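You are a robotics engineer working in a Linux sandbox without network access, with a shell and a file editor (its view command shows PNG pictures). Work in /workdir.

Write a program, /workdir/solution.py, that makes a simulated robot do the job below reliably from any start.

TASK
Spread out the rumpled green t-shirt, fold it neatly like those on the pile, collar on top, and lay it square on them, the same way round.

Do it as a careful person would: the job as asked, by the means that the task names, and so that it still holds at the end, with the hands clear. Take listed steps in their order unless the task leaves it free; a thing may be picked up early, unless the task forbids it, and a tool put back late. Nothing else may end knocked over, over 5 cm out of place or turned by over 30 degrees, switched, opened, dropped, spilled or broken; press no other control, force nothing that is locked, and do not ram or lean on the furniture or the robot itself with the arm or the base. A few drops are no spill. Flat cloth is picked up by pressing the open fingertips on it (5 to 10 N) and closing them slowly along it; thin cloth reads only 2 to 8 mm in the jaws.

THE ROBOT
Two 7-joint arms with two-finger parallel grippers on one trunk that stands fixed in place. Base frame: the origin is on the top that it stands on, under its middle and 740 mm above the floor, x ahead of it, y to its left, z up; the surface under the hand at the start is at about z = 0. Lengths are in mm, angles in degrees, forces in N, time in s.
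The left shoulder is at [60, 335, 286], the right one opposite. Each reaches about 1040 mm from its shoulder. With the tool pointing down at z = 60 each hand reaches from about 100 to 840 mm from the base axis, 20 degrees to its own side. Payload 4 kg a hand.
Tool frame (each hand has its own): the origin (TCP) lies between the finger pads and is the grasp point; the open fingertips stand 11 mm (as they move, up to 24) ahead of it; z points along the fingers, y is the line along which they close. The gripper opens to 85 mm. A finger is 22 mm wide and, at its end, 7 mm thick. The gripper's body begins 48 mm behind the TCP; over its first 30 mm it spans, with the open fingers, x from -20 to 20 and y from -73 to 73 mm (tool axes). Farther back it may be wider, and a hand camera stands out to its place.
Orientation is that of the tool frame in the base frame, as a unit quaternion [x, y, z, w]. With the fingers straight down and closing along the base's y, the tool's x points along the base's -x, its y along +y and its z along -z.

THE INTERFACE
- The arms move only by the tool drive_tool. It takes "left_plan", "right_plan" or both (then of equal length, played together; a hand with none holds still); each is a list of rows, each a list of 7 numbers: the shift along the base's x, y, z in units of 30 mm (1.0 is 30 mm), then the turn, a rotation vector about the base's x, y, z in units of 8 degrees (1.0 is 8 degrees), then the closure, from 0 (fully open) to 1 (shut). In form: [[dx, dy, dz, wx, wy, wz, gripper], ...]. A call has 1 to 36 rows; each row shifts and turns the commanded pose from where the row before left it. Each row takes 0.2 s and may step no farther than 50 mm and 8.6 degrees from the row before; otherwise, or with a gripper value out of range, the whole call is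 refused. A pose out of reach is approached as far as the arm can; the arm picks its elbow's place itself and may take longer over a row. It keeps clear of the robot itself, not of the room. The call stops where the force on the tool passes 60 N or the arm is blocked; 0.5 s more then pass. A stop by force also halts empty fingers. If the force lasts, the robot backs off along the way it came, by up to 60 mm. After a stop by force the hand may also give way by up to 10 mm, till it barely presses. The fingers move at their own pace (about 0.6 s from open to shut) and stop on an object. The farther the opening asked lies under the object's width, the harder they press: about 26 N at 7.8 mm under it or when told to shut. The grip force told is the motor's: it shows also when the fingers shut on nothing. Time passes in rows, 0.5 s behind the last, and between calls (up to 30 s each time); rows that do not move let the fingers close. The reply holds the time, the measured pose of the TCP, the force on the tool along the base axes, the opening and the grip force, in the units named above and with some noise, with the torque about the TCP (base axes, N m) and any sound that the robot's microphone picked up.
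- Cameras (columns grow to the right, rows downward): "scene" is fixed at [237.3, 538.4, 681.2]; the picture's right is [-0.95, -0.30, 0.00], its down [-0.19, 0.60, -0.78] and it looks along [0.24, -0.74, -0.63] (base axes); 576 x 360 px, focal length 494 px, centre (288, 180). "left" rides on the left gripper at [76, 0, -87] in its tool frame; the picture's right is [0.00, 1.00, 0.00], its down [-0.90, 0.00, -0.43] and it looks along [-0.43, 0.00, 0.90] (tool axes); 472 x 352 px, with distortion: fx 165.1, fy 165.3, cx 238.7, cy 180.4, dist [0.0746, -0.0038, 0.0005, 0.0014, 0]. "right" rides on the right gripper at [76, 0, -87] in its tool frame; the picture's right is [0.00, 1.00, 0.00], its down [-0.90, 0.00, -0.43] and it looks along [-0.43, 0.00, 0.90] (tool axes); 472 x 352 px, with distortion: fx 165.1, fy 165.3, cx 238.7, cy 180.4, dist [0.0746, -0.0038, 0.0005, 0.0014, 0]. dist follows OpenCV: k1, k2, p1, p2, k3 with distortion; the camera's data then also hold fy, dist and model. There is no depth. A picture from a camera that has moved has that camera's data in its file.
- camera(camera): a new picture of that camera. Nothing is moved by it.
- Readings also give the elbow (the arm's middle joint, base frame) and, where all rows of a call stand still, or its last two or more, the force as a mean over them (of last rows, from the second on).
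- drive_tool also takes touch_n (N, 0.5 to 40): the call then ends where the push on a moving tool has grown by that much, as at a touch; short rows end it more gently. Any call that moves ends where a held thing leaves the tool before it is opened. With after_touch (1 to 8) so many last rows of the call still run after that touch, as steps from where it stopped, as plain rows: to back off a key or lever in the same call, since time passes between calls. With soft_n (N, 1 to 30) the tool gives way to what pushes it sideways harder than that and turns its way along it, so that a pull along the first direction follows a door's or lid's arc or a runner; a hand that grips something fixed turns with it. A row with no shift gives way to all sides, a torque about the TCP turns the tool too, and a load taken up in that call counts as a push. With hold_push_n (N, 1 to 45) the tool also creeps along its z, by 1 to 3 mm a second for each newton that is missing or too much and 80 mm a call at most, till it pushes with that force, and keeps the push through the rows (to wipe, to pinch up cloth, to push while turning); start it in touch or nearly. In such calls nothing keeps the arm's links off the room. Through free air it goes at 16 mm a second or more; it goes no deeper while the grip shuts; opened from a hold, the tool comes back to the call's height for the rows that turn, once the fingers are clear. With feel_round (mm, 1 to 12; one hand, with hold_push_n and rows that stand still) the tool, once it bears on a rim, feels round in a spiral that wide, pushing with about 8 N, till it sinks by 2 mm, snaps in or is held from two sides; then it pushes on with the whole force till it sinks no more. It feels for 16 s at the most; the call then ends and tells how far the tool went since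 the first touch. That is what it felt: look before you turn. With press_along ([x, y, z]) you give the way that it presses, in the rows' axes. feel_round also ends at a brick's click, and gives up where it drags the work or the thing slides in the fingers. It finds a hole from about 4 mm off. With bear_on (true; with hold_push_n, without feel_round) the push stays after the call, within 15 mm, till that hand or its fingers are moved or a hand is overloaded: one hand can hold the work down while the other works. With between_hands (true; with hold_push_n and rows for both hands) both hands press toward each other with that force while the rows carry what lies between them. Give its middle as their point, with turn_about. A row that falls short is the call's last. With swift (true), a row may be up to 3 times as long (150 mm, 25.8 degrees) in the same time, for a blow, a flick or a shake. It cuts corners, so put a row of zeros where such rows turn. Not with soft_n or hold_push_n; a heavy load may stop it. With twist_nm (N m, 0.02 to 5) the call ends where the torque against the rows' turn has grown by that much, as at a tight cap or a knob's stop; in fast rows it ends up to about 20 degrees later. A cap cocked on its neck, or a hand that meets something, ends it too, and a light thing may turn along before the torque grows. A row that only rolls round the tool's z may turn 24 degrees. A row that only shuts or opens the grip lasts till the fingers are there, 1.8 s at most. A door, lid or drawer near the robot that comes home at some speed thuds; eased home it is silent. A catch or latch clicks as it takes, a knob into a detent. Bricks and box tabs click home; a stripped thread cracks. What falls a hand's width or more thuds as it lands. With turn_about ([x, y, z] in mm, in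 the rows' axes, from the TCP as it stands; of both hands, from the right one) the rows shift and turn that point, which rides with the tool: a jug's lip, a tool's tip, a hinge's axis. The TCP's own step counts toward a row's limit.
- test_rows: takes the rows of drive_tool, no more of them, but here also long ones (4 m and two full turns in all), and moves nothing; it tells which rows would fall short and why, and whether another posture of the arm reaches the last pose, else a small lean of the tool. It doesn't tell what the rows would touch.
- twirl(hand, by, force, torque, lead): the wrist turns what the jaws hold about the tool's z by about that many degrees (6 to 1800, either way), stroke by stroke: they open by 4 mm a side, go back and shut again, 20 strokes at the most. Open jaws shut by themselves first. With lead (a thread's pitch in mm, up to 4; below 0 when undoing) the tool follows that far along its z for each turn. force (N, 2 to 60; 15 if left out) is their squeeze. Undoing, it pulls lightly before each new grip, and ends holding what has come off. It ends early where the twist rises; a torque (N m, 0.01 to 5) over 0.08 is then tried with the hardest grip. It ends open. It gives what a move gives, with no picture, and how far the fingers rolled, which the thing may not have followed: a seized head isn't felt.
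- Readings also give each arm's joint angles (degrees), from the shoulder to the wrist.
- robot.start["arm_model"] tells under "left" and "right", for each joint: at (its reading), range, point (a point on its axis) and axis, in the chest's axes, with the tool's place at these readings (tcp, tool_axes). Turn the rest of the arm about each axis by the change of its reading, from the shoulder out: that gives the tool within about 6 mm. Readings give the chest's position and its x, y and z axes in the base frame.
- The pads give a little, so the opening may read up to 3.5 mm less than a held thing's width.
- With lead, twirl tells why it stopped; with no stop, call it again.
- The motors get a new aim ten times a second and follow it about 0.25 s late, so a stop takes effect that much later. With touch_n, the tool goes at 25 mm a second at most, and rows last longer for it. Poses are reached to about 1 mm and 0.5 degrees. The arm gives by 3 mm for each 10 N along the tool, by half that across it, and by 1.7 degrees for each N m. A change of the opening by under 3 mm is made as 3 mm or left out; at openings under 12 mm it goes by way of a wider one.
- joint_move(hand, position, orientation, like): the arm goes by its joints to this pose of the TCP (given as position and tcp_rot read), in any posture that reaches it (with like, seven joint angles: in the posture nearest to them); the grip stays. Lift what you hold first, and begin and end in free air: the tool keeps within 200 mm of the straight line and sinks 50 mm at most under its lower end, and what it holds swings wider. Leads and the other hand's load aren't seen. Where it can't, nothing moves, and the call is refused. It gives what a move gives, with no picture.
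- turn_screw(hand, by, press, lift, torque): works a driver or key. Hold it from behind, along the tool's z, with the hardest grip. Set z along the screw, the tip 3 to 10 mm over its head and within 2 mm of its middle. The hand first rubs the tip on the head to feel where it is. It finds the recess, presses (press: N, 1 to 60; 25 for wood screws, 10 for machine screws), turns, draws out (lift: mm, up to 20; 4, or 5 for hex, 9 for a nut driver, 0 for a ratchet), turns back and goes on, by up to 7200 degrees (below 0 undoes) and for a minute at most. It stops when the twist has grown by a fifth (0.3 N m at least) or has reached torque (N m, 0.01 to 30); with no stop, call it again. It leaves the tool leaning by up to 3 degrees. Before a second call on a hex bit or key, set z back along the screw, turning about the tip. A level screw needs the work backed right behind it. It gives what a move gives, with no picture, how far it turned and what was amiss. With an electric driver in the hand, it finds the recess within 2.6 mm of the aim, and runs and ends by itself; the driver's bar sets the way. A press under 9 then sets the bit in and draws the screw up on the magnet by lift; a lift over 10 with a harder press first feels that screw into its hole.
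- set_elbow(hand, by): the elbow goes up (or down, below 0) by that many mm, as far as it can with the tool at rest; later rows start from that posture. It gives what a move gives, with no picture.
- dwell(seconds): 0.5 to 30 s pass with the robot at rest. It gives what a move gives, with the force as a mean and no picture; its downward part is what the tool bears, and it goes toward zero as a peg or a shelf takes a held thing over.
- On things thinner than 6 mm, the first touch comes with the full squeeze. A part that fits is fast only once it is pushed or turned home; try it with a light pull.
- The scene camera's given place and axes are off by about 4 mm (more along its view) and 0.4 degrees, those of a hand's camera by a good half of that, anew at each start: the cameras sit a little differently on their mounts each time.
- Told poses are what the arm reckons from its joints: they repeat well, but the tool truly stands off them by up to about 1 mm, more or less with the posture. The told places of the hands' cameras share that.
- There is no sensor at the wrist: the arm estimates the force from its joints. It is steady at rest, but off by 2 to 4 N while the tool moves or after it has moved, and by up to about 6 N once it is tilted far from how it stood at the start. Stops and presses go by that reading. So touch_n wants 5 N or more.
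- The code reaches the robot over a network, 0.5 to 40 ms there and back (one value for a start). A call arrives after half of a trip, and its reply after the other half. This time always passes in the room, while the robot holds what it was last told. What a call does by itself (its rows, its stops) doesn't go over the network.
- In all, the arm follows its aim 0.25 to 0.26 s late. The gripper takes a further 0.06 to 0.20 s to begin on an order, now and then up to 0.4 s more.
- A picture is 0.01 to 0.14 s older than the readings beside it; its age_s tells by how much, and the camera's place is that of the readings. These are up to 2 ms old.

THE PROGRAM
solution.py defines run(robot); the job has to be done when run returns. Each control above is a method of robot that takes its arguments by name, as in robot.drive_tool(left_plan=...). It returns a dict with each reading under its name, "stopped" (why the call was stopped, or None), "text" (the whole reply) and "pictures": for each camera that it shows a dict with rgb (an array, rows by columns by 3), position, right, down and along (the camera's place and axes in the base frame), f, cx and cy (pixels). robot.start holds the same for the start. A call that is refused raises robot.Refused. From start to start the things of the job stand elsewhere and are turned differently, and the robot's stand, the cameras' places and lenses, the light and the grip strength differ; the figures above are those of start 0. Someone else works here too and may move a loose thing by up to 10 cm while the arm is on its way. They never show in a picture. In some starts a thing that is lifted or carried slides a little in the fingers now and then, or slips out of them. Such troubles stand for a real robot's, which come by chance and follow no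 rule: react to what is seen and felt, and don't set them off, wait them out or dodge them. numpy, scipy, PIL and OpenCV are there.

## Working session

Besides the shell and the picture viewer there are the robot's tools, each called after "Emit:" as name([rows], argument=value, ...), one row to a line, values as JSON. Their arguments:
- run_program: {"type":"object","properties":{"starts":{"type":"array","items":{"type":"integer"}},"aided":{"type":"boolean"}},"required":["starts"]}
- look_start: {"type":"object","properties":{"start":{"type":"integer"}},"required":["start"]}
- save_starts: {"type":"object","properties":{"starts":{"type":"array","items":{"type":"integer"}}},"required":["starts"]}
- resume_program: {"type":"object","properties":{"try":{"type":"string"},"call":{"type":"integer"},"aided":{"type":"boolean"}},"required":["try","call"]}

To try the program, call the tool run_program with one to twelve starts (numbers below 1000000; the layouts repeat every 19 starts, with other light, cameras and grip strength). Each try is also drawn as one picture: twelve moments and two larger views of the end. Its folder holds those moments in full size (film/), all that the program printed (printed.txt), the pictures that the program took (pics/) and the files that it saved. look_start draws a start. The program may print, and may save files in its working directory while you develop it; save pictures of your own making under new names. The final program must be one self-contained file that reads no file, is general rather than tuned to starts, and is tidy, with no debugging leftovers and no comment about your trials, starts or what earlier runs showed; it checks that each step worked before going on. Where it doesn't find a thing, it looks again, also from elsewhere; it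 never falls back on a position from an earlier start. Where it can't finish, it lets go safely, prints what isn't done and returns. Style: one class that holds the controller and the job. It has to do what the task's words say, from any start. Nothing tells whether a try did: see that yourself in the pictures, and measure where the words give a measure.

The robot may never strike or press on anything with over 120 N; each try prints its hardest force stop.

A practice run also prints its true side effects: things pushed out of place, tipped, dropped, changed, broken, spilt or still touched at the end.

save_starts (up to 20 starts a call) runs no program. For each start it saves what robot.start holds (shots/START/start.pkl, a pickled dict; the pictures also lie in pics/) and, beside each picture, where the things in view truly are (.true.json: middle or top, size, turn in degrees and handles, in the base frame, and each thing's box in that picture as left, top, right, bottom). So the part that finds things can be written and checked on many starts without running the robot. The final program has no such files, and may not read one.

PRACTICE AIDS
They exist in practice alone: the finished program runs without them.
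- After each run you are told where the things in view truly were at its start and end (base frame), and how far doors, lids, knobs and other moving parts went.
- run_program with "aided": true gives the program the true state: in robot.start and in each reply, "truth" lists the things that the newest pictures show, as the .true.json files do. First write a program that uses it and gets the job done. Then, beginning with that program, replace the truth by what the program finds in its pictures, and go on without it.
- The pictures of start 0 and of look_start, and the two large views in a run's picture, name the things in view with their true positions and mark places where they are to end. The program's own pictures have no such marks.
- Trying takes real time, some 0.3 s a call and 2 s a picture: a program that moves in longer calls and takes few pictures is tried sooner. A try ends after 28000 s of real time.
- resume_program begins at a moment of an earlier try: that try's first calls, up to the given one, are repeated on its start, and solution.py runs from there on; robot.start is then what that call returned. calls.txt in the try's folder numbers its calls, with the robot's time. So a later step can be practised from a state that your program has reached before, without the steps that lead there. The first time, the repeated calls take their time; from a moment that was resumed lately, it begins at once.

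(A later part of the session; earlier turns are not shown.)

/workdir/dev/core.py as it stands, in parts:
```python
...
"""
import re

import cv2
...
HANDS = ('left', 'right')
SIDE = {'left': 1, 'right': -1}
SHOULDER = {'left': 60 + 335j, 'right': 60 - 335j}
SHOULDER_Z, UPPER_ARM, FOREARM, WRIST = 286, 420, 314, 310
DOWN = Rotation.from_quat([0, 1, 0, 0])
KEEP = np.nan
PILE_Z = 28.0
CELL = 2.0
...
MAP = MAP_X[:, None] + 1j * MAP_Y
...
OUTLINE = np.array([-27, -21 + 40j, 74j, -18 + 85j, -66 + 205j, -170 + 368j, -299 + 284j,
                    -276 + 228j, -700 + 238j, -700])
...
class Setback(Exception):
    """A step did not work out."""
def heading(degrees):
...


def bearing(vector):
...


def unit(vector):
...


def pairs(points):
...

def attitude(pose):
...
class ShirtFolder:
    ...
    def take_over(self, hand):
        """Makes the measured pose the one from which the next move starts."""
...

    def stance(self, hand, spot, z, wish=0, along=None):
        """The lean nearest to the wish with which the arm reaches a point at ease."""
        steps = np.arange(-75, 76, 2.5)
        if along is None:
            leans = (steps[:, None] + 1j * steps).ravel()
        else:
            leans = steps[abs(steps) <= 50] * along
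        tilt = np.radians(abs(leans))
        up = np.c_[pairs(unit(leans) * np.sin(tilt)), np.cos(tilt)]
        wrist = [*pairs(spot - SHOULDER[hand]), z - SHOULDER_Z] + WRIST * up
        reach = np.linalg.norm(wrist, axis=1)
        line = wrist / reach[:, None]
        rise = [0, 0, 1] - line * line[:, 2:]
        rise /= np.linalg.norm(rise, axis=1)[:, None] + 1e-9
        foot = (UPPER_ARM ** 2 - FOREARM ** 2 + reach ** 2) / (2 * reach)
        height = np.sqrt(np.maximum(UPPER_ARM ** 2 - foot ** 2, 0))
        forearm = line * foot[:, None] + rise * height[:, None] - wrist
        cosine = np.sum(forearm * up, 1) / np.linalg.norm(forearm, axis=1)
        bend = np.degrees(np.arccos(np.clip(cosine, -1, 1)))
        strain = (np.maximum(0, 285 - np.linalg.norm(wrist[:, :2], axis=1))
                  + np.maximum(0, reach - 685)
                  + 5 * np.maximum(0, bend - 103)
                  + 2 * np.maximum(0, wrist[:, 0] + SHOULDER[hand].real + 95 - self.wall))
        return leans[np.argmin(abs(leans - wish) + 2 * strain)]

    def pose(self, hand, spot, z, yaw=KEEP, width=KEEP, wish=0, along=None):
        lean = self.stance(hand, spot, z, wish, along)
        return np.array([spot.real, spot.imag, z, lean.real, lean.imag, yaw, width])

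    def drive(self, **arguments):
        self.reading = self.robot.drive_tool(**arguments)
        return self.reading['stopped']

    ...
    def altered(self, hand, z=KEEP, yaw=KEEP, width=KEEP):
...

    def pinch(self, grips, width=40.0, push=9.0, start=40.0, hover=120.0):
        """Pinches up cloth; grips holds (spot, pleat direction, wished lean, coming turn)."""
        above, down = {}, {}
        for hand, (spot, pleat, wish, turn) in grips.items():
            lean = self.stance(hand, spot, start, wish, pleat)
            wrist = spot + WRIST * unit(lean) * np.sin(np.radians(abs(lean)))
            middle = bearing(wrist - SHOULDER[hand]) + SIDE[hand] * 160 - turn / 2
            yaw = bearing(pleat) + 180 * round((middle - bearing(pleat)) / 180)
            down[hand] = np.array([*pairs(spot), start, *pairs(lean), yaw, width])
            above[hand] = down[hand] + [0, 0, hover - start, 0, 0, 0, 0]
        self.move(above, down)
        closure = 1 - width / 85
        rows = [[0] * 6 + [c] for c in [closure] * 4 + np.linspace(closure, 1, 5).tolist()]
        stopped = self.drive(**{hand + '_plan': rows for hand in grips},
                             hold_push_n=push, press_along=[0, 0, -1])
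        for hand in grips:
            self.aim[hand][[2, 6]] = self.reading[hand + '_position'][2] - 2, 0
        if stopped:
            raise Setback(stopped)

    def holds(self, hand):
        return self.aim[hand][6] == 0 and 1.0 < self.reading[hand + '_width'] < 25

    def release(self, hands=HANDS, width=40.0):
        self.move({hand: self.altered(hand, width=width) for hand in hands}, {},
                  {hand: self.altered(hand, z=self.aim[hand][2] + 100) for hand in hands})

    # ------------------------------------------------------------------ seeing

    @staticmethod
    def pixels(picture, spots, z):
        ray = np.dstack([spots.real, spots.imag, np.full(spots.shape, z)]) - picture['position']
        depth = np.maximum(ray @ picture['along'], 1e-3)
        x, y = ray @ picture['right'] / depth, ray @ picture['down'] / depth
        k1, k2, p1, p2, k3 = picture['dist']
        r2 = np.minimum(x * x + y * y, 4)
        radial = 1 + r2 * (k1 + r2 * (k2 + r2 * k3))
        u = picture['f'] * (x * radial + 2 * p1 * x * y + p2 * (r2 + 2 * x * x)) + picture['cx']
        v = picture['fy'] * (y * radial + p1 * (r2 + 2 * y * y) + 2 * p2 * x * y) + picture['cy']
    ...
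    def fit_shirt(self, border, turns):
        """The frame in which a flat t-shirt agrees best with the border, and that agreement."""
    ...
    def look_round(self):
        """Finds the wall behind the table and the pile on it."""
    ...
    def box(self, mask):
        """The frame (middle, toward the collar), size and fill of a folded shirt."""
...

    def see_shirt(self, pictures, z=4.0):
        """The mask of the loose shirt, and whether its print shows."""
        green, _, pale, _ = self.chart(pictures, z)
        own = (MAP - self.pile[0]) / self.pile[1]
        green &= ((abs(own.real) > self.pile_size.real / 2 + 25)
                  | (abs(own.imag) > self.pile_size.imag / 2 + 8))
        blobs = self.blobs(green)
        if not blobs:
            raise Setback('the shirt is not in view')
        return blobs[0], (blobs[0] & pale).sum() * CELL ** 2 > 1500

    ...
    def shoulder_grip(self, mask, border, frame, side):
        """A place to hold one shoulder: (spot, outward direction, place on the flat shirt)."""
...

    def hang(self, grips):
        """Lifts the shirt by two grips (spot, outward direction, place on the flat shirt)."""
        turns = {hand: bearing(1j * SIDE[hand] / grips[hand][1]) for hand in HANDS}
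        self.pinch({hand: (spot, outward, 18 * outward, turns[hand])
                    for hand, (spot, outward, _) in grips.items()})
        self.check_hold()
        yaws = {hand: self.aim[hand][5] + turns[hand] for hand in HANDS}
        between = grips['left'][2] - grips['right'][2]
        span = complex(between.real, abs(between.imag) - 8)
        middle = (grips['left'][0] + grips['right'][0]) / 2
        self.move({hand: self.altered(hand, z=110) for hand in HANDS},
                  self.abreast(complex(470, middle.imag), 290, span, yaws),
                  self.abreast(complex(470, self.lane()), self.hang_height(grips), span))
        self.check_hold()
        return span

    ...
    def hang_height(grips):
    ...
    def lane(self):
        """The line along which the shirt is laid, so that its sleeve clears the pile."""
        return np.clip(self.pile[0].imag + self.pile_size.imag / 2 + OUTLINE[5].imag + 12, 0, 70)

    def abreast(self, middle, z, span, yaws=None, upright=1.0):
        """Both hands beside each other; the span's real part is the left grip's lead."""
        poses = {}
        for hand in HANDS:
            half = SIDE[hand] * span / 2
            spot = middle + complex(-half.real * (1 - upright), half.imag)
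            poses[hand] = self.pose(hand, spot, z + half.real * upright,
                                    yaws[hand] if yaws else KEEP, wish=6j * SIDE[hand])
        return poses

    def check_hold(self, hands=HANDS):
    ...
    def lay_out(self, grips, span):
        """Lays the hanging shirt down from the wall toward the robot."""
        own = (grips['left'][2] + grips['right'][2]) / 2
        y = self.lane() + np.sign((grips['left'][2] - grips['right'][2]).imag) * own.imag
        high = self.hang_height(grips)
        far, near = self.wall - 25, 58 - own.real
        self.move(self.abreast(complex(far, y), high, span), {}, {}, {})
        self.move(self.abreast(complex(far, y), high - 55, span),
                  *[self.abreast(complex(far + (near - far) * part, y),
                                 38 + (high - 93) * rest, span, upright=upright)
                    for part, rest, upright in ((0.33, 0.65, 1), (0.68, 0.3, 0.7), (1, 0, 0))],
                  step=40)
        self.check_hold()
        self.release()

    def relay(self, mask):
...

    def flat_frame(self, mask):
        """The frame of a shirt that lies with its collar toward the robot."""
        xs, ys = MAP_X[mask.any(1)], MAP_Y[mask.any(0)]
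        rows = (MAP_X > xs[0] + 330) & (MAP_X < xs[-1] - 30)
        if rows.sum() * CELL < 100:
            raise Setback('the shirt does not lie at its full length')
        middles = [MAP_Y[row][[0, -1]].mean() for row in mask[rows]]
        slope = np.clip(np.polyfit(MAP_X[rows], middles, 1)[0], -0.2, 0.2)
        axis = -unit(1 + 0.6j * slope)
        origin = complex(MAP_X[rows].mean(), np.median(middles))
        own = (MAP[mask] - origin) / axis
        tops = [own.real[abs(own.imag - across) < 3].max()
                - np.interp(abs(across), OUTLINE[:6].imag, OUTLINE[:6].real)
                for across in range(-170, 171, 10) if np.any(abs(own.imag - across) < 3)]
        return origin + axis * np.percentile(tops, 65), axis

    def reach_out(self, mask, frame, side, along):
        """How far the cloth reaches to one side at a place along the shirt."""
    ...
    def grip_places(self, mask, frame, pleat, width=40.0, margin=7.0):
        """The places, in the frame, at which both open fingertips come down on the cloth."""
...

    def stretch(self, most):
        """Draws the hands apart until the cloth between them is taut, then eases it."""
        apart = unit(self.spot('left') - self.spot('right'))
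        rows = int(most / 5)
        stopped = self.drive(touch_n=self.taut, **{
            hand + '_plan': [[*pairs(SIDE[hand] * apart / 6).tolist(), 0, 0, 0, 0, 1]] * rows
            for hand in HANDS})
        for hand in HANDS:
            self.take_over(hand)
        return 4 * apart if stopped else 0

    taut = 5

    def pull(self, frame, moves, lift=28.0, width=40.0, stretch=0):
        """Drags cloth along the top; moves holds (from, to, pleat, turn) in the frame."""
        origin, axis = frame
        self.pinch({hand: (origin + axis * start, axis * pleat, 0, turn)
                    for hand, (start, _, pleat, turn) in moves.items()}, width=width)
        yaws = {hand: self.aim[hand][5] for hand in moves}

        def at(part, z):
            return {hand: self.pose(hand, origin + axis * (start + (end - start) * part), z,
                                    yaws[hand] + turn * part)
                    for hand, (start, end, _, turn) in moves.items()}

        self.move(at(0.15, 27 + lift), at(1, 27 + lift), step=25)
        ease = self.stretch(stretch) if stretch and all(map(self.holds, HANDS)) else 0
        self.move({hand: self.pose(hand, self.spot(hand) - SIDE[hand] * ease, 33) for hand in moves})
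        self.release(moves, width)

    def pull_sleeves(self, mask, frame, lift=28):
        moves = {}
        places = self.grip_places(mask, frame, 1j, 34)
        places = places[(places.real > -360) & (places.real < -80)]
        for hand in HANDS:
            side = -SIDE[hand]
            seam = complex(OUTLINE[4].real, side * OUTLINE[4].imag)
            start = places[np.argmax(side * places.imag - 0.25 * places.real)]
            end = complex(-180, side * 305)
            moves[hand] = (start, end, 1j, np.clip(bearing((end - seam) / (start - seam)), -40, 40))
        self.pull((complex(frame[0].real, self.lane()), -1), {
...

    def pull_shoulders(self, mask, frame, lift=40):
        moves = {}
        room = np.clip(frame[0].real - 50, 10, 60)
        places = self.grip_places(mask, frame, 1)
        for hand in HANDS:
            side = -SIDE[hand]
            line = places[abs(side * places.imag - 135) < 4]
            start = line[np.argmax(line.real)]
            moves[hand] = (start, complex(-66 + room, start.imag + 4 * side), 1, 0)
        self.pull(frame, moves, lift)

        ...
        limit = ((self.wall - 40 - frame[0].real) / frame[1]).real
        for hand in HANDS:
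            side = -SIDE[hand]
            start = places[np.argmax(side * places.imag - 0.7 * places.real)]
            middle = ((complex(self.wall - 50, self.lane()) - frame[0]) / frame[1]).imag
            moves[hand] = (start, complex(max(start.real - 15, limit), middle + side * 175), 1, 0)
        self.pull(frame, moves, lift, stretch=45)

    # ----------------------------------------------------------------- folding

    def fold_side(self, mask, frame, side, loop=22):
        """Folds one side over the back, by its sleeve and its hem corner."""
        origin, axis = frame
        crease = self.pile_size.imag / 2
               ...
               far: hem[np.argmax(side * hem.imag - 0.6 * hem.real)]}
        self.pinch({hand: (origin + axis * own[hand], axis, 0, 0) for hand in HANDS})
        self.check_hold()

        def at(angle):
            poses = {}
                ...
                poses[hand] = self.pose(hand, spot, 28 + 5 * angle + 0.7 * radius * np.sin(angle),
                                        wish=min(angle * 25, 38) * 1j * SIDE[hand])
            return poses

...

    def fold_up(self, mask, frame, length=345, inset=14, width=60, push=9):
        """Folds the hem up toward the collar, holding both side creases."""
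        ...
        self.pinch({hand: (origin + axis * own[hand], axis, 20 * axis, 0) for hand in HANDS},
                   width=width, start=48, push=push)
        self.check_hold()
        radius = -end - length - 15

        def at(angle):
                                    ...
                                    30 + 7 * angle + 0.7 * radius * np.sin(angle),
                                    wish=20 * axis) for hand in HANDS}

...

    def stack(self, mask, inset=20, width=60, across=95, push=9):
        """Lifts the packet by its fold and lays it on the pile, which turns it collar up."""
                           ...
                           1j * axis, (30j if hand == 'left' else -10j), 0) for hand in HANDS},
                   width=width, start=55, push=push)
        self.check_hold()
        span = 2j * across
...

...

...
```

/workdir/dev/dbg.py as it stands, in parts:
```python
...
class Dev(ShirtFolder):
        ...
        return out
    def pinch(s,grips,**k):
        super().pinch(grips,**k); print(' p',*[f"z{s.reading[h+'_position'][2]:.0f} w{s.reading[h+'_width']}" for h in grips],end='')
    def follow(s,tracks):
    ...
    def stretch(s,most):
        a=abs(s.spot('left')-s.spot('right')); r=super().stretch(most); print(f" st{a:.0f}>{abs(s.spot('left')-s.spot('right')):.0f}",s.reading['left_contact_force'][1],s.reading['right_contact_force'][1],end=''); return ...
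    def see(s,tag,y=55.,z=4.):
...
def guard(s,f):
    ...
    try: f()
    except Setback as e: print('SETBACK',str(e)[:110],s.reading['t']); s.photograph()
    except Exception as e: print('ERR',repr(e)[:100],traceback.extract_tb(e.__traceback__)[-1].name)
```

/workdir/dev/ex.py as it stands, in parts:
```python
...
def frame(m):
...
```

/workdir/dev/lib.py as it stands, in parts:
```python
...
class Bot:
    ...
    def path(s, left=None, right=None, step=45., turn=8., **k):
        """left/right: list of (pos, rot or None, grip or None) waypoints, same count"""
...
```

View /workdir/dev/a.png

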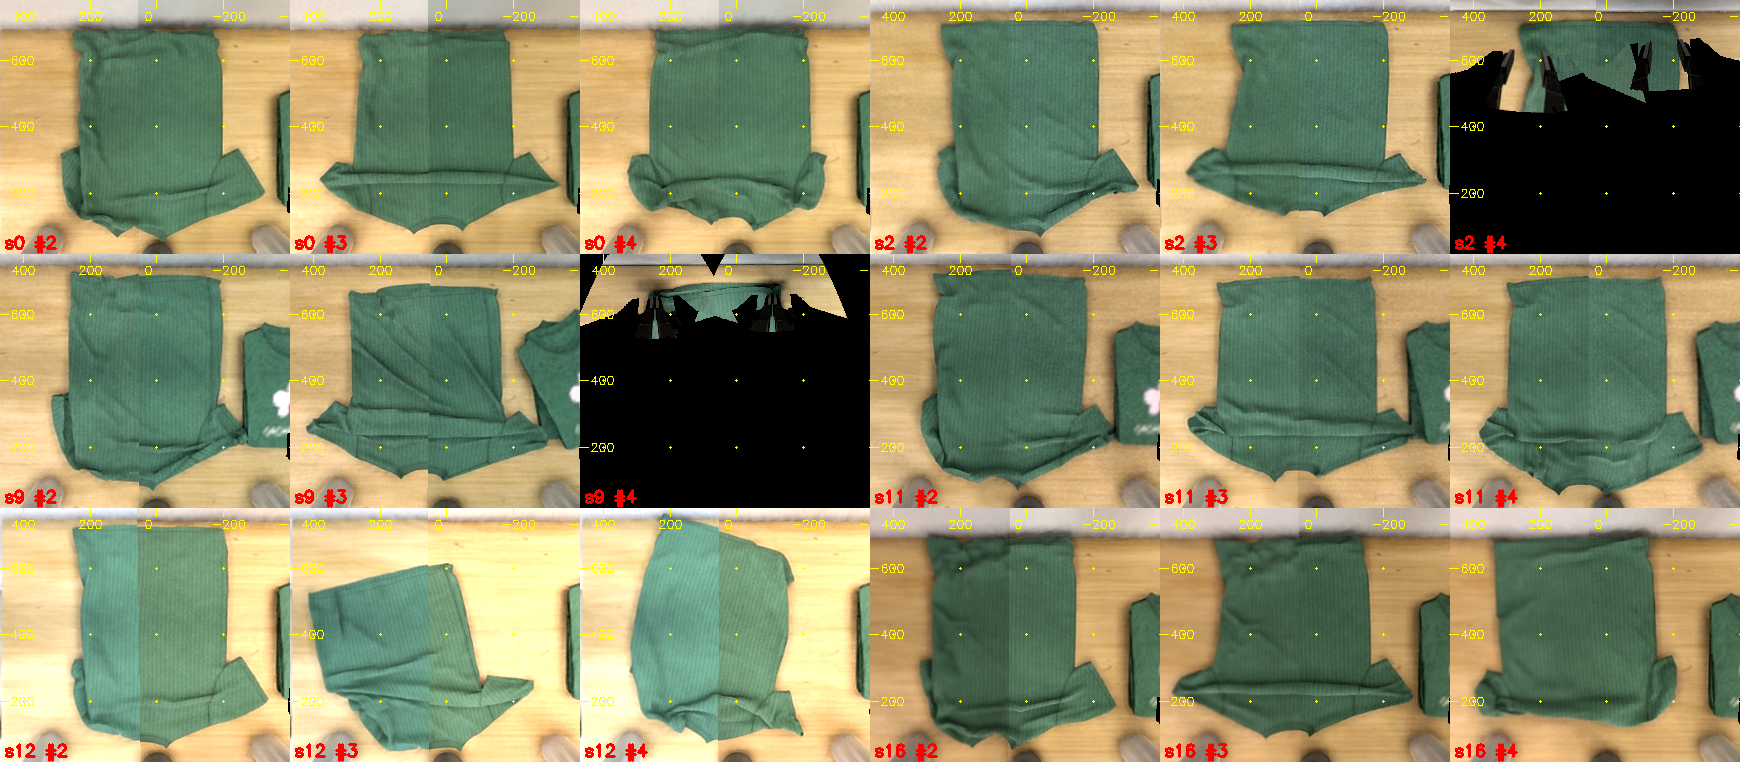

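```bash
cd /workdir/dev
python3 - <<'E'
s=open('core.py').read()
s=s.replace("def stance(self, hand, spot, z, wish=0, along=None):","def stance(self, hand, spot, z, yaw, wish=0, along=None):")
s=s.replace("""        strain = (np.maximum(0, 285""","""        toward = (-heading(yaw) * np.conj(unit(leans))).real
        camera = (spot - 76 * heading(yaw)
                  + unit(leans) * (87 * np.sin(tilt) - 76 * toward * (1 - np.cos(tilt))))
        camera_z = z + 87 * np.cos(tilt) - 76 * toward * np.sin(tilt)
        strain = (3 * np.maximum(0, camera.real + 50 - self.wall)
                  + 3 * np.maximum(0, 76 - camera_z)
                  + np.maximum(0, 285""")
s=s.replace("lean = self.stance(hand, spot, z, wish, along)","lean = self.stance(hand, spot, z, self.aim[hand][5] if np.isnan(yaw) else yaw, wish, along)")
a=s.index("    def pinch("); b=s.index("    def holds(")
s=s[:a]+'''    def pinch(self, grips, width=40.0, push=9.0, start=40.0, hover=120.0):
        """Pinches up cloth; grips holds (spot, pleat direction, wished lean, coming turn)."""
        down = {}
        for hand, (spot, pleat, wish, turn) in grips.items():
            middle = bearing(spot - SHOULDER[hand]) + SIDE[hand] * 160 - turn / 2
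            yaw = bearing(pleat) + 180 * round((middle - bearing(pleat)) / 180)
            down[hand] = self.pose(hand, spot, start, yaw, width, wish, pleat)
        self.move({hand: pose + [0, 0, hover - start, 0, 0, 0, 0] for hand, pose in down.items()},
                  down)
        for attempt in range(1, 4):
            self.squeeze(down, push)
            down = {hand: pose for hand, pose in down.items() if not self.holds(hand, 1.4)}
            if not down:
                return
            for pose in down.values():
                pose[6] += 6
            self.move({hand: self.altered(hand, z=start) for hand in down}, down)
        raise Setback('the fingers get no cloth')

    def squeeze(self, hands, push):
        plans = {}
        for hand in hands:
            closure = 1 - self.aim[hand][6] / 85
            closures = [closure] * 4 + np.linspace(closure, 1, 5).tolist() + [1]
            plans[hand + '_plan'] = [[0] * 6 + [value] for value in closures]
        stopped = self.drive(**plans, hold_push_n=push, press_along=[0, 0, -1])
        for hand in hands:
            self.aim[hand][[2, 6]] = self.reading[hand + '_position'][2] - 2, 0
        if stopped:
            raise Setback(stopped)

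'''+s[b:]
s=s.replace("""    def holds(self, hand):
        return self.aim[hand][6] == 0 and 1.0 < self.reading""","""    def holds(self, hand, least=0.9):
        return self.aim[hand][6] == 0 and least < self.reading""")
s=s.replace("""        self.pinch({hand: (origin + axis * own[hand], axis, 0, 0) for hand in HANDS})
        self.check_hold()""","""        self.pinch({hand: (origin + axis * own[hand], axis, 0, 0) for hand in HANDS})""")
a=s.index("    def hang("); b=s.index("    @staticmethod\n    def hang_height")
s=s[:a]+'''    twist, tilt, trail = 0, 6, 0

    def hang(self, grips):
        """Lifts the shirt by two grips (spot, outward direction, place on the flat shirt)."""
        turns = {hand: bearing(1j * SIDE[hand] / grips[hand][1]) for hand in HANDS}
        self.pinch({hand: (spot, outward, 18 * outward, turns[hand])
                    for hand, (spot, outward, _) in grips.items()}, push=self.push)
        yaws = {hand: self.aim[hand][5] + turns[hand] for hand in HANDS}
        between = grips['left'][2] - grips['right'][2]
        span = complex(between.real, abs(between.imag) - 6)
        middle = complex(470, np.clip((grips['left'][0] + grips['right'][0]).imag / 2, 0, 90))
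        loose = unit(span) * min(abs(grips['left'][0] - grips['right'][0]), abs(span))
        self.move({hand: self.altered(hand, z=90) for hand in HANDS},
                  self.abreast(middle, 290, loose, yaws))
        self.check_hold()
        if self.stretch((span.imag - loose.imag) / 2) < span.imag - 50:
            raise Setback('a hand has caught more than the shoulder')
        span = complex(span.real, min(span.imag, (self.spot('left') - self.spot('right')).imag))
        yaws['left'] -= self.twist
        self.move(self.abreast(complex(470, self.lane()), self.hang_height(grips), span, yaws))
        self.check_hold()
        return span

    push = 8

'''+s[b:]
s=s.replace("yaws[hand] if yaws else KEEP, wish=6j * SIDE[hand])","yaws[hand] if yaws else KEEP,\n                                    wish=1j * self.tilt if hand == 'left' else -6j)")
s=s.replace("""        self.move(self.abreast(complex(far, y), high - 55, span),
                  *[self.abreast(complex(far + (near - far) * part, y),
                                 38 + (high - 93) * rest, span, upright=upright)
                    for part, rest, upright in ((0.33, 0.65, 1), (0.68, 0.3, 0.7), (1, 0, 0))],
                  step=40)
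""","""        way = [self.abreast(complex(far + (near - far) * part, y),
                            38 + (high - 93) * rest, span, upright=upright)
               for part, rest, upright in ((0.33, 0.65, 1), (0.68, 0.3, 0.7), (1, 0, 0))]
        way[-1]['left'] = self.pose('left', complex(*way[-1]['left'][:2]) - 1j * self.trail, 38,
                                    self.aim['left'][5] + self.twist * 0.6, wish=1j * min(self.tilt, 0) * 0.5)
        self.move(self.abreast(complex(far, y), high - 55, span), *way, step=40)
""")
s=s.replace("OUTLINE[5].imag + 12, 0, 70)","OUTLINE[5].imag + 12, 0, 95)")
a=s.index("    def stretch("); b=s.index("    def pull_shoulders")
s=s[:a]+'''    def stretch(self, most):
        """Draws the hands apart till the cloth is taut; returns their distance across."""
        apart = unit(self.spot('left') - self.spot('right'))
        rows = int(np.ceil(most / 5))
        if rows > 0:
            step = apart * most / rows / 30
            self.drive(touch_n=6, **{
                hand + '_plan': [[*pairs(SIDE[hand] * step).tolist(), 0, 0, 0, 0, 1]] * rows
                for hand in HANDS})
            for hand in HANDS:
                self.take_over(hand)
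        return abs(self.spot('left') - self.spot('right'))

    def pull(self, frame, moves, z=34.0, width=40.0):
        """Drags cloth along the top; moves holds (from, to, pleat, turn) in the frame."""
        origin, axis = frame
        self.pinch({hand: (origin + axis * start, axis * pleat, 0, turn)
                    for hand, (start, _, pleat, turn) in moves.items()}, width=width)

        def at(part, height):
            return {hand: self.pose(hand, origin + axis * (start + (end - start) * part), height,
                                    self.aim[hand][5] + turn * part,
                                    wish=complex(*self.aim[hand][3:5]))
                    for hand, (start, end, _, turn) in moves.items()}

        self.move(at(0.05, z), at(0.85, z), at(1, 32), step=25)
        self.release(moves, width)

    def sleeve_end(self, mask, frame, side):
        places = self.grip_places(mask, frame, 1j, 40, 1)
        places = places[(places.real > -360) & (places.real < -80)]
        return places[np.argmax(side * places.imag - 0.2 * places.real)]

    def turn_out(self, mask, frame, side):
        """Rolls the shirt's side inward, which brings out what is tucked under it."""
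        start = complex(-190, side * (self.reach_out(mask, frame, side, -190) - 45))
        self.pull(frame, {HANDS[side > 0]: (start, start - 150j * side, 1, 0)}, 65)

    def pull_sleeve(self, mask, frame, side):
        start, end = self.sleeve_end(mask, frame, side), complex(-185, side * 345)
        middle = ((complex(frame[0].real + 185, self.lane() + 10) - frame[0]) / frame[1]).imag
        self.pull(frame, {HANDS[side > 0]: (start, end + 1j * middle, 1j, side * 30)}, 38)

'''+s[b:]
a=s.index("    def pull_shoulders"); b=s.index("    # ----------------------------------------------------------------- folding")
s=s[:a]+'''    def pull_shoulders(self, mask, frame):
        moves = {}
        room = np.clip(frame[0].real - 48, 10, 90)
        places = self.grip_places(mask, frame, 1, 40, 5)
        for hand in HANDS:
            side = -SIDE[hand]
            line = places[abs(side * places.imag - 135) < 4]
            start = line[np.argmax(line.real)]
            moves[hand] = (start, complex(-64 + room, start.imag + 3 * side), 1, 0)
        self.pull(frame, moves, 42)

    def pull_hem(self, mask, frame):
        moves = {}
        places = self.grip_places(mask, frame, 1)
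        places = places[places.real < -450]
        limit = ((self.wall - 40 - frame[0].real) / frame[1]).real
        for hand in HANDS:
            side = -SIDE[hand]
            start = places[np.argmax(side * places.imag - 0.7 * places.real)]
            moves[hand] = (start, complex(max(start.real - 15, limit), side * 206), 1, 0)
        self.pull(frame, moves, 42)

'''+s[b:]
s=s.replace("""                                        wish=min(angle * 25, 38) * 1j * SIDE[hand])""","""                                        wish=min(angle * 25, 38) * 1j * SIDE[hand]
                                        if hand == near else complex(*self.aim[hand][3:5]))""")
s=s.replace("""        places = self.grip_places(mask, frame, 1)
        sleeve = places[(places.real > -260)""","""        places = self.grip_places(mask, frame, 1)
        places = places[self.off_pile(origin + axis * places) > 50]
        sleeve = places[(places.real > -260)""")
s=s.replace("""        own = (MAP - self.pile[0]) / self.pile[1]
        green &= ((abs(own.real) > self.pile_size.real / 2 + 25)
                  | (abs(own.imag) > self.pile_size.imag / 2 + 8))
        blobs = self.blobs(green)""","""        blobs = self.blobs(green & (self.off_pile(MAP) > 18))""")
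s=s.replace("    def see_shirt(",'''    def off_pile(self, spots):
        """How far points lie outside the pile."""
        own = (spots - self.pile[0]) / self.pile[1]
        return np.maximum(abs(own.real) - self.pile_size.real / 2,
                          abs(own.imag) - self.pile_size.imag / 2)

    def see_shirt(''')
s=s.replace("""                                    wish=20 * axis) for hand in HANDS}""","""                                    wish=35 * axis, along=axis) for hand in HANDS}""")
s=s.replace("""                   width=width, start=48, push=push)
        self.check_hold()""","""                   width=width, start=48, push=push)""").replace("""                   width=width, start=55, push=push)
        self.check_hold()""","""                   width=width, start=55, push=push)""")
open('core.py','w').write(s)
d=open('dbg.py').read().replace("print('SETBACK',str(e)[:110],s.reading['t'])","print('SETBACK',str(e)[:90],s.reading['t'],[s.reading[h+'_width'] for h in HANDS])").replace(",s.reading['left_contact_force'][1],s.reading['right_contact_force'][1],end='')",",end='')")
d=d.replace("""    def pinch(s,grips,**k):
        super().pinch(grips,**k); print(' p',*[f"z{s.reading[h+'_position'][2]:.0f} w{s.reading[h+'_width']}" for h in grips],end='')""","""    def squeeze(s,grips,push):
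        super().squeeze(grips,push); print(' p',*[s.reading[h+'_width'] for h in grips],end='')""")
d+='''
class Dry(Dev):
    """rehearses moves with test_rows only"""
    def begin(s): s.way=[]; s.aim={h:s.home[h].copy() for h in HANDS}
    def move(s,*way,step=45):
        for w in way:
            if not w: continue
            for h in w: s.aim[h]=np.where(np.isnan(w[h]),s.aim[h],w[h])
            s.way.append({h:s.aim[h].copy() for h in HANDS})
    def squeeze(s,hands,push):
        for h in hands: s.aim[h][[2,6]]=28,0
    def holds(s,h,least=0): return True
    def stretch(s,most): return 999
    def test(s,tag):
        rows={h:[] for h in HANDS}; idx=[]
        for h in HANDS:
            T=[s.home[h]]+[w[h] for w in s.way]
            for i,(a,b) in enumerate(zip(T,T[1:])):
                n=int(max(abs(s.way[i][g][5]-([s.home]+s.way)[i][g][5]) for g in HANDS)//120)+1
                for j in range(n):
                    p,q=a+(b-a)*j/n,a+(b-a)*(j+1)/n
                    rows[h].append(np.r_[(q[:3]-p[:3])/30,(attitude(q)*attitude(p).inv()).as_rotvec(degrees=True)/8,1-q[6]/85].tolist())
                    if h=='left': idx.append(i)
        try: t=s.robot.test_rows(**{h+'_plan':rows[h] for h in HANDS})['text']
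        except Exception as e: t='REF '+str(e)
        if 'every row' in t and 'short' not in t: print(tag,'ok',end='; '); return
        r=re.search(r'row (\\d+)',t); w=s.way[idx[int(r[1])-1]] if r else None
        print('\\n',tag,'BAD',t.replace('\\n',' ')[:170], [w[h][:6].astype(int).tolist() for h in HANDS] if w else '',f'of {len(idx)}')
'''
open('dbg.py','w').write(d)
E
cat > ../solution.py <<'E'
import sys; sys.path.insert(0,'/workdir/dev')
from dbg import *
def poly(pts):
    m=np.zeros(MAP.shape,np.uint8); cv2.fillPoly(m,[np.round(pairs(np.array(pts)-MAP[0,0])[:,::-1]/CELL).astype(np.int32)],1); return m>0
def run(robot):
    d=Dev(robot); ps=d.look_round(); s=Dry(robot); s.home=d.aim; s.wall,s.pile,s.pile_size=d.wall,d.pile,d.pile_size
    print('lane',s.lane())
    for tw,ti,trl in((90,6,0),(0,-45,0),(0,6,120)):
        s.twist,s.tilt,s.trail=tw,ti,trl; s.begin(); s.relay(s.see_shirt(ps)[0]); s.test(f'lay{tw},{ti},{trl}')
    f=(complex(55,s.lane()),-1+0j); O=np.r_[OUTLINE,OUTLINE[::-1].conj()]; m=poly(f[0]-O)&(MAP.real<s.wall-10)
    nar=m&(abs(MAP.imag-s.lane())<255)
    for n,g in dict(out=lambda:s.turn_out(nar,f,-1),slv=lambda:s.pull_sleeve(nar,f,-1),sho=lambda:s.pull_shoulders(m,f),hem=lambda:s.pull_hem(m,f),sR=lambda:s.fold_side(m,f,1),sL=lambda:s.fold_side(m,f,-1),
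        up=lambda:s.fold_up(m&(abs(MAP.imag-s.lane())<140),f),stack=lambda:s.stack(m&(abs(MAP.imag-s.lane())<140)&(MAP.real<405))).items():
        s.begin(); g(); s.test(n)
E
```

```text
(no output)
```

Emit:
run_program(starts=[3,4], aided=true)

```text
start 3: the program ran to its end; ended at 7 s after 17 calls; force stops 0; side effects: none; picture: runs/011_start3/film.png
truly, at the start (base frame, mm): green t-shirt middle [306.0, -22.0, 9.0], its own corners (two of the hem, then the upper outer ends) [[229.0, -146.0, 10.0], [388.0, -112.0, 38.0], [363.0, -299.0, 1.0], [209.0, -42.0, 7.0]], the middle of its top edge [525.0, 50.0, 2.0], 39% lying open; folded green t-shirt middle [345.0, -541.0, 29.0], turned -89.0 degrees; folded green t-shirt middle [363.0, -548.0, 9.0], turned -91.0 degrees
truly, at the end (base frame, mm): green t-shirt middle [306.0, -22.0, 9.0], its own corners (two of the hem, then the upper outer ends) [[229.0, -146.0, 10.0], [388.0, -112.0, 38.0], [363.0, -299.0, 1.0], [209.0, -42.0, 7.0]], the middle of its top edge [525.0, 50.0, 2.0], 39% lying open
lane 0.0
lay90,6,0 ok; lay0,-45,0 ok; lay0,6,120 ok; out ok; slv ok; 
 sho BAD right hand would fall short: row 5, 6 (row 5: joint 3, 7 at its end (1 is at the shoulder); short by 12.0 mm and 1.0 degrees; another posture of the arm reaches the last  [[109, 135, 32, 30, 0, 0], [109, -135, 32, 30, 0, 0]] of 7
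hem ok; sR ok; 
 sL BAD left hand would fall short: row 5, 6, 7, 8, 9, 10 (row 5: the arm would meet the other arm; short by 30.0 mm and 2.0 degrees; another posture of the arm reaches the last  [[230, 149, 159, 22, 30, 180], [652, 149, 75, -45, 0, -180]] of 10
up ok; 
 stack BAD left hand would fall short: row 6, 7, 8, 9 (row 6: joint 4 at its end (1 is at the shoulder); short by 121.0 mm and 7.0 degrees; another posture of the arm reaches the la [[534, -436, 463, -1, 49, 91], [538, -626, 463, 0, 24, -88]] of 11

start 4: the program ran to its end; ended at 7 s after 17 calls; force stops 0; side effects: none; picture: runs/011_start4/film.png
truly, at the start (base frame, mm): green t-shirt middle [353.0, 100.0, 9.0], its own corners (two of the hem, then the upper outer ends) [[284.0, -29.0, 10.0], [441.0, 16.0, 38.0], [427.0, -173.0, 1.0], [257.0, 73.0, 7.0]], the middle of its top edge [567.0, 186.0, 2.0], 39% lying open; folded green t-shirt middle [395.0, -391.0, 29.0], turned -89.0 degrees; folded green t-shirt middle [413.0, -398.0, 9.0], turned -91.0 degrees
truly, at the end (base frame, mm): green t-shirt middle [353.0, 100.0, 9.0], its own corners (two of the hem, then the upper outer ends) [[284.0, -29.0, 10.0], [441.0, 16.0, 38.0], [427.0, -173.0, 1.0], [257.0, 73.0, 7.0]], the middle of its top edge [567.0, 186.0, 2.0], 39% lying open
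lane 95.0
lay90,6,0 ok; lay0,-45,0 ok; lay0,6,120 ok; out ok; slv ok; sho ok; hem ok; sR ok; 
 sL BAD left hand would fall short: row 6, 7, 8, 9, 10 (row 6: the arm would meet the other arm; short by 5.0 mm and 1.0 degrees; another posture of the arm reaches the last pose [[230, 159, 144, 22, 27, 180], [700, 220, 70, -50, 0, -180]] of 10

 up BAD right hand would fall short: row 9, 10, 11, 12 (row 9: the arm would meet the robot's body; short by 17.0 mm and 0.0 degrees; no clear posture reaches the last pose from  [[147, 221, 126, 35, 0, 180], [147, -31, 126, -35, 0, -180]] of 12

 stack BAD left hand would fall short: row 6 (row 6: joint 4 at its end (1 is at the shoulder); short by 23.0 mm and 2.0 degrees; another posture of the arm reaches the last pose) [[583, -295, 459, -1, 49, 91], [587, -485, 459, 0, 32, -88]] of 11
```

```bash
cd /workdir/dev; python3 - <<'E'
s=open('core.py').read()
a=s.index("    def stance("); b=s.index("    def drive(")
s=s[:a]+'''    def pose(self, hand, spot, z, yaw, wish=0, level=False, width=KEEP):
        """A pose at a point, with the lean nearest to the wish that the arm takes at ease.

        With level, both fingertips stay at one height.
        """
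        steps = np.arange(-80, 81, 2.5)
        leans = steps[abs(steps) <= 50] if level else (steps[:, None] + 1j * steps).ravel()
        leans = leans * heading(yaw)
        tilt = np.radians(abs(leans))
        up = np.c_[pairs(unit(leans) * np.sin(tilt)), np.cos(tilt)]
        wrist = spot + WRIST * unit(leans) * np.sin(tilt)
        arm = np.c_[pairs(wrist - SHOULDER[hand]), z + WRIST * np.cos(tilt) - SHOULDER_Z]
        reach = np.linalg.norm(arm, axis=1)
        line = arm / reach[:, None]
        rise = [0, 0, 1] - line * line[:, 2:]
        rise /= np.linalg.norm(rise, axis=1)[:, None] + 1e-9
        foot = (UPPER_ARM ** 2 - FOREARM ** 2 + reach ** 2) / (2 * reach)
        height = np.sqrt(np.maximum(UPPER_ARM ** 2 - foot ** 2, 0))
        forearm = line * foot[:, None] + rise * height[:, None] - arm
        cosine = np.sum(forearm * up, 1) / np.linalg.norm(forearm, axis=1)
        under = -76 * (heading(yaw) * np.conj(unit(leans))).real
        camera = (spot - 76 * heading(yaw)
                  + unit(leans) * (87 * np.sin(tilt) - under * (1 - np.cos(tilt))))
        strains = (270 - abs(wrist - SHOULDER[hand]),
                   reach - 695,
                   5 * (np.degrees(np.arccos(np.clip(cosine, -1, 1))) - 103),
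                   190 - abs(wrist - POST),
                   2 * (wrist.real + 85 - self.wall),
                   3 * (camera.real + 50 - self.wall),
                   3 * (66 - z - 87 * np.cos(tilt) + under * np.sin(tilt)),
                   20 * (abs(leans) - 80))
        lean = leans[np.argmin(abs(leans - wish) + 2 * np.maximum(strains, 0).sum(0))]
        return np.array([*pairs(spot), z, *pairs(lean), yaw, width])

'''+s[b:]
s=s.replace("SHOULDER_Z, UPPER_ARM","POST = -10 + 0j\nSHOULDER_Z, UPPER_ARM")
a=s.index("    def move("); b=s.index("    def squeeze(")
s=s[:a]+'''    def tracks(self, way, step, turn):
        """The poses, row by row, through waypoints: dicts of poses by hand, empty to pause."""
        tracks = {hand: [self.aim[hand]] for hand in HANDS if any(hand in w for w in way)}
        for waypoint in way:
            changes = {hand: np.nan_to_num(waypoint.get(hand, KEEP) - track[-1])
                       for hand, track in tracks.items()}
            count = 1
            for change in changes.values():
                count = max(count, np.linalg.norm(change[:3]) / step,
                            (np.linalg.norm(change[3:5]) + abs(change[5])) / turn)
            count = int(np.ceil(count))
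            for hand, track in tracks.items():
                start = track[-1]
                track += [start + changes[hand] * (i + 1) / count for i in range(count)]
        return tracks

    @staticmethod
    def plans(tracks):
        return {hand + '_plan': [
            np.r_[(b[:3] - a[:3]) / 30,
                  (attitude(b) * attitude(a).inv()).as_rotvec(degrees=True) / 8,
                  np.clip(1 - b[6] / 85, 0, 1)].tolist() for a, b in zip(track, track[1:])]
            for hand, track in tracks.items()}

    def feasible(self, way):
        try:
            reply = self.robot.test_rows(**self.plans(self.tracks(way, 2000, 100)))
        except self.robot.Refused:
            return False
        return 'fall short' not in reply['text']

    def move(self, *way, step=45.0):
        tracks = self.tracks(way, step, 8.2)
        done, rows = 0, len(next(iter(tracks.values()))) - 1
        while done < rows:
            done += self.follow({hand: track[done:done + 37] for hand, track in tracks.items()})

    def follow(self, tracks):
        """Plays one call's worth of rows and returns how many of them are done."""
        trouble = self.drive(**self.plans(tracks))
        held = [hand for hand, track in tracks.items() if track[0][6] == 0]
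        if trouble and 'left the tool' in trouble and all(map(self.holds, held)):
            row = int(re.search(r'row (\\d+)', trouble)[1])
            for hand, track in tracks.items():
                self.aim[hand] = track[row]
                self.take_over(hand)
            self.move({hand: track[row] for hand, track in tracks.items()})
            return row
        for hand, track in tracks.items():
            self.aim[hand] = track[-1]
            off = np.linalg.norm(track[-1][:3] - self.reading[hand + '_position'])
            turn = attitude(track[-1]).inv() * Rotation.from_quat(self.reading[hand + '_tcp_rot'])
            if not trouble and (off > 15 or turn.magnitude() > 0.12):
                trouble = f'the {hand} hand fell short of {track[-1][:6].round()}'
        if trouble:
            for hand in tracks:
                self.take_over(hand)
            raise Setback(trouble)
        return len(track) - 1

    def spot(self, hand):
        return complex(*self.aim[hand][:2])

    @staticmethod
    def altered(z=KEEP, width=KEEP):
        return np.array([KEEP, KEEP, z, KEEP, KEEP, KEEP, width])

    def rehearse(self, grips, route, width, start):
        """Finds a way round for each hand with which the arms can follow a whole route.

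        A grip is (spot, direction of the pleat, wished lean); a stop of the route gives each
        hand (spot, z, turn since the grip, wished lean). Returns the waypoints: over the grips,
        on them, and those of the route.
        """
        choices = []
        for hand, (spot, pleat, _) in grips.items():
            turns = [0] + [stop[hand][2] for stop in route]
            middle = (np.clip(bearing(spot - SHOULDER[hand]), -45, 45) + SIDE[hand] * 160
                      - (min(turns) + max(turns)) / 2)
            yaws = bearing(pleat) + 180 * np.arange(-3, 4)
            choices.append(yaws[np.argsort(abs(yaws - middle))[:2]])
        for choice in itertools.product(*choices):
            yaws = dict(zip(grips, choice))
            down = {hand: self.pose(hand, spot, start, yaws[hand], wish, True, width)
                    for hand, (spot, _, wish) in grips.items()}
            way = [{hand: pose + [0, 0, 85, 0, 0, 0, 0] for hand, pose in down.items()}, down]
            way += [{hand: self.pose(hand, spot, z, yaws[hand] + turn, wish)
                     for hand, (spot, z, turn, wish) in stop.items()} for stop in route]
            if self.feasible(way):
                return way
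        raise Setback('the arms cannot follow the route')

    def pinch(self, above, down, push=9.0):
        """Pinches up cloth, and tries again with a hand that got none."""
        self.move(above, down)
        for _ in range(3):
            self.squeeze(down, push)
            down = {hand: pose + [0, 0, 0, 0, 0, 0, 6] for hand, pose in down.items()
                    if not self.holds(hand, 1.4)}
            if not down:
                return
            self.move({hand: self.altered(z=pose[2]) for hand, pose in down.items()}, down)
        raise Setback('the fingers get no cloth')

    def carry(self, grips, route, width=40.0, start=40.0, step=30.0, push=9.0):
        """Pinches up cloth, takes it along a route and lets it go."""
        way = self.rehearse(grips, route, width, start)
        self.pinch(*way[:2], push)
        self.move(*way[2:], step=step)
        self.check_hold(grips)
        self.release(grips)

'''+s[b:]
s=s.replace("self.altered(hand, ","self.altered(").replace("import re\n","import itertools\nimport re\n").replace("def release(self, hands=HANDS, width=40.0)","def release(self, hands=HANDS, width=36.0)")
a=s.index("    twist, tilt, trail"); b=s.index("    def flat_frame")
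s=s[:a]+'''    twist, tilt, trail = 0, 6, 0

    def lane(self):
        """The line along which the shirt is laid, so that its sleeve clears the pile."""
        return np.clip(self.pile[0].imag + self.pile_size.imag / 2 + OUTLINE[5].imag + 12, 0, 95)

    def check_hold(self, hands=HANDS):
        for hand in hands:
            if not self.holds(hand):
                raise Setback(f'the {hand} hand has lost the cloth')

    def hang_and_lay(self, grips):
        """Lifts the shirt by its shoulders and lays it down from the wall toward the robot."""
        (left, _, own_left), (right, _, own_right) = grips.values()
        between, own = own_left - own_right, (own_left + own_right) / 2
        span = complex(between.real, abs(between.imag) - 6)
        loose = unit(span) * min(abs(left - right), abs(span))
        y = self.lane() + np.sign(between.imag) * own.imag
        high = min(own.real - OUTLINE[-1].real + 75, 700)
        far, near = self.wall - 25, 58 - own.real
        turns = {hand: bearing(1j * SIDE[hand] / grips[hand][1]) for hand in HANDS}

        def abreast(x, z, span=span, upright=1.0, twist=1.0):
            return {hand: (complex(x - side * span.real * (1 - upright) / 2, y + side * span.imag / 2),
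                           z + side * span.real * upright / 2,
                           turns[hand] - (side > 0) * twist * self.twist,
                           1j * self.tilt * twist if side > 0 else -6j) for hand, side in SIDE.items()}

        route = [{hand: (spot, 90, 0, 18 * outward) for hand, (spot, outward, _) in grips.items()},
                 abreast(470, 290, loose, twist=0), abreast(470, high), abreast(far, high),
                 abreast(far, high - 55)]
        route += [abreast(far + (near - far) * part, 38 + (high - 93) * rest, span, upright, twist)
                  for part, rest, upright, twist in ((0.33, 0.65, 1, 1), (0.68, 0.3, 0.7, 1), (1, 0, 0, 0.4))]
        route[-1]['left'] = (route[-1]['left'][0] - 1j * self.trail, *route[-1]['left'][1:])
        way = self.rehearse({hand: (spot, outward, 18 * outward)
                             for hand, (spot, outward, _) in grips.items()}, route, 40, 40)
        self.pinch(*way[:2], 8)
        self.move(*way[2:4])
        self.check_hold()
        if self.stretch((span.imag - loose.imag) / 2) < span.imag - 25:
            raise Setback('a hand has caught more than the shoulder')
        self.move(*way[4:6], {}, {}, {})
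        self.check_hold()
        self.move(*way[6:], step=40)
        self.check_hold()
        self.release()

    def relay(self, mask):
        border = self.border(mask)
        _, frame = self.fit_shirt(border, np.arange(0, 360, 5))
        found = [self.shoulder_grip(mask, border, frame, side) for side in (1, -1)]
        self.hang_and_lay(dict(zip(HANDS, sorted(found, key=lambda grip: -grip[0].imag))))

'''+s[b:]
a=s.index("    def pull(self"); b=s.index("    def sleeve_end")
s=s[:a]+'''    def pull(self, frame, moves, z):
        """Drags cloth along the top; moves holds (from, to, pleat, turn) in the frame."""
        origin, axis = frame
        self.carry({hand: (origin + axis * start, axis * pleat, 0)
                    for hand, (start, _, pleat, _) in moves.items()},
                   [{hand: (origin + axis * (start + (end - start) * part), height, turn * part, 0)
                     for hand, (start, end, _, turn) in moves.items()}
                    for part, height in ((0.05, z), (0.85, z), (1, 33))], step=25)

'''+s[b:]
a=s.index("        self.pinch({hand: (origin + axis * own[hand], axis, 0, 0) for hand in HANDS})")
s=s[:a]+'''        toward = heading(-145 * side) * -1 * -1
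        wishes = {near: 0, far: 40 * np.conj(toward)}

        def at(angle):
            stop = {}
            for hand in HANDS:
                radius = abs(own[hand].imag) - crease - loop / 2
                across = crease + loop / 2 + radius * np.cos(angle)
                outward = 1j * SIDE[hand] * min(angle * 25, 38 if hand == near else 15)
                stop[hand] = (origin + axis * complex(own[hand].real, side * across),
                              28 + 5 * angle + 0.7 * radius * np.sin(angle), 0,
                              wishes[hand] + outward)
            return stop

        self.carry({near: (origin + axis * own[near], axis, 0),
                    far: (origin + axis * own[far], wishes[far], wishes[far])},
                   [at(np.pi * i / 6) for i in range(1, 7)])

    def fold_up(self, mask, frame, length=345, inset=14, width=60, push=9):
        """Folds the hem up toward the collar, holding both side creases."""
        origin, axis = frame
        cells = (MAP[mask] - origin) / axis
        end = max(np.percentile(cells.real, 0.5) + 25, ((self.wall - 42 - origin.real) / axis).real)
        across = {hand: -side * (self.reach_out(mask, frame, -side, end + 15) - inset)
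                  for hand, side in SIDE.items()}
        radius = -end - length - 15
        self.carry({hand: (origin + axis * complex(end, across[hand]), axis, 25 * axis)
                    for hand in HANDS},
                   [{hand: (origin + axis * complex(end + radius * (1 - np.cos(angle)), across[hand]),
                            30 + 7 * angle + 0.7 * radius * np.sin(angle), 0,
                            30 * axis * np.cos(angle)) for hand in HANDS}
                    for angle in np.pi * np.arange(1, 9) / 8], width, 48, 35, push)

    def stack(self, mask, inset=20, width=60, across=100, push=9):
        """Lifts the packet by its fold and lays it on the pile, which turns it collar up."""
        (middle, axis), size, _ = self.box(mask)
        axis *= -np.sign(axis.real)
        centre, toward = self.pile
        length, turn = self.pile_size.real, bearing(-toward / axis)
        fold, high = middle - axis * size.real / 2, PILE_Z + length + 70
        leans = {'left': 40j, 'right': -5j}
        stops = ((fold + axis * 40, 160), (fold + axis * 90, 320), (fold + axis * 90, high),
                 (centre + toward * (length / 2 + 15), high),
                 (centre + toward * (length / 2 + 5), high - 35),
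                 (centre, PILE_Z + 32 + length / 2),
                 (centre - toward * (length / 2 - 5), PILE_Z + 50))
        way = self.rehearse(
            {hand: (fold + axis * complex(inset, -side * across), 1j * axis, leans[hand])
             for hand, side in SIDE.items()},
            [{hand: (spot + 1j * toward * side * across, z, turn, leans[hand])
              for hand, side in SIDE.items()} for spot, z in stops], width, 55)
        self.pinch(*way[:2], push)
        self.move(*way[2:6], {}, {}, {}, step=35)
        self.check_hold()
        self.move(*way[6:], step=30)
        self.check_hold()
        self.release(width=30)
'''
s=s.replace("""        toward = heading(-145 * side) * -1 * -1
        wishes = {near: 0, far: 40 * np.conj(toward)}""","""        wishes = {near: 0, far: 40 * heading(145 * side)}""")
s=s.replace("""        places = places[self.off_pile(origin + axis * places) > 50]
        sleeve = places[(places.real > -260) & (places.real < -150)]
        hem = places[places.real < -450]""","""        places = places[self.off_pile(origin + axis * places) > 50]
        sleeve = places[(places.real > -260) & (places.real < -150)]
        hem = self.grip_places(mask, frame, heading(145 * side) / axis)""")
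open('core.py','w').write(s)
d=open('dbg.py').read(); d=d[:d.index("class Dry")]
d+='''
class Dry(Dev):
    def move(s,*way,step=45): pass
    def squeeze(s,hands,push): pass
    def holds(s,h,least=0): return True
    def stretch(s,most): return 999
    def feasible(s,way):
        T=s.tracks(way,2000,100)
        try: t=s.robot.test_rows(**s.plans(T))['text']
        except Exception as e: t='REF '+str(e)
        if 'every row' in t and 'short' not in t: print('ok',[int(w[5]) for w in way[1].values()],end='; '); return True
        r=re.search(r'(\\w+) hand would fall short.*?\\(row (\\d+): ([^;]*)',t)
        print('\\n  BAD',(r[1][0],r[2]+'/'+str(len(list(T.values())[0])-1),r[3][:32],[T[h][int(r[2])][:6].astype(int).tolist() for h in T]) if r else t[:100],end=' ')
        return False
'''
open('dbg.py','w').write(d)
p=open('../solution.py').read()
p=p.replace("s.home=d.aim;","s.aim=d.aim;").replace("s.twist,s.tilt,s.trail=tw,ti,trl; s.begin(); s.relay(s.see_shirt(ps)[0]); s.test(f'lay{tw},{ti},{trl}')","s.twist,s.tilt,s.trail=tw,ti,trl; T('lay',lambda:s.relay(s.see_shirt(ps)[0]))").replace("s.begin(); g(); s.test(n)","T(n,g)")
p=p.replace("def run(","def T(n,g):\n    print(n,end=' ')\n    try: g()\n    except Setback: print('FAIL')\ndef run(")
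open('../solution.py','w').write(p)
E
python3 -c "import dbg"
```

```text
(no output)
```

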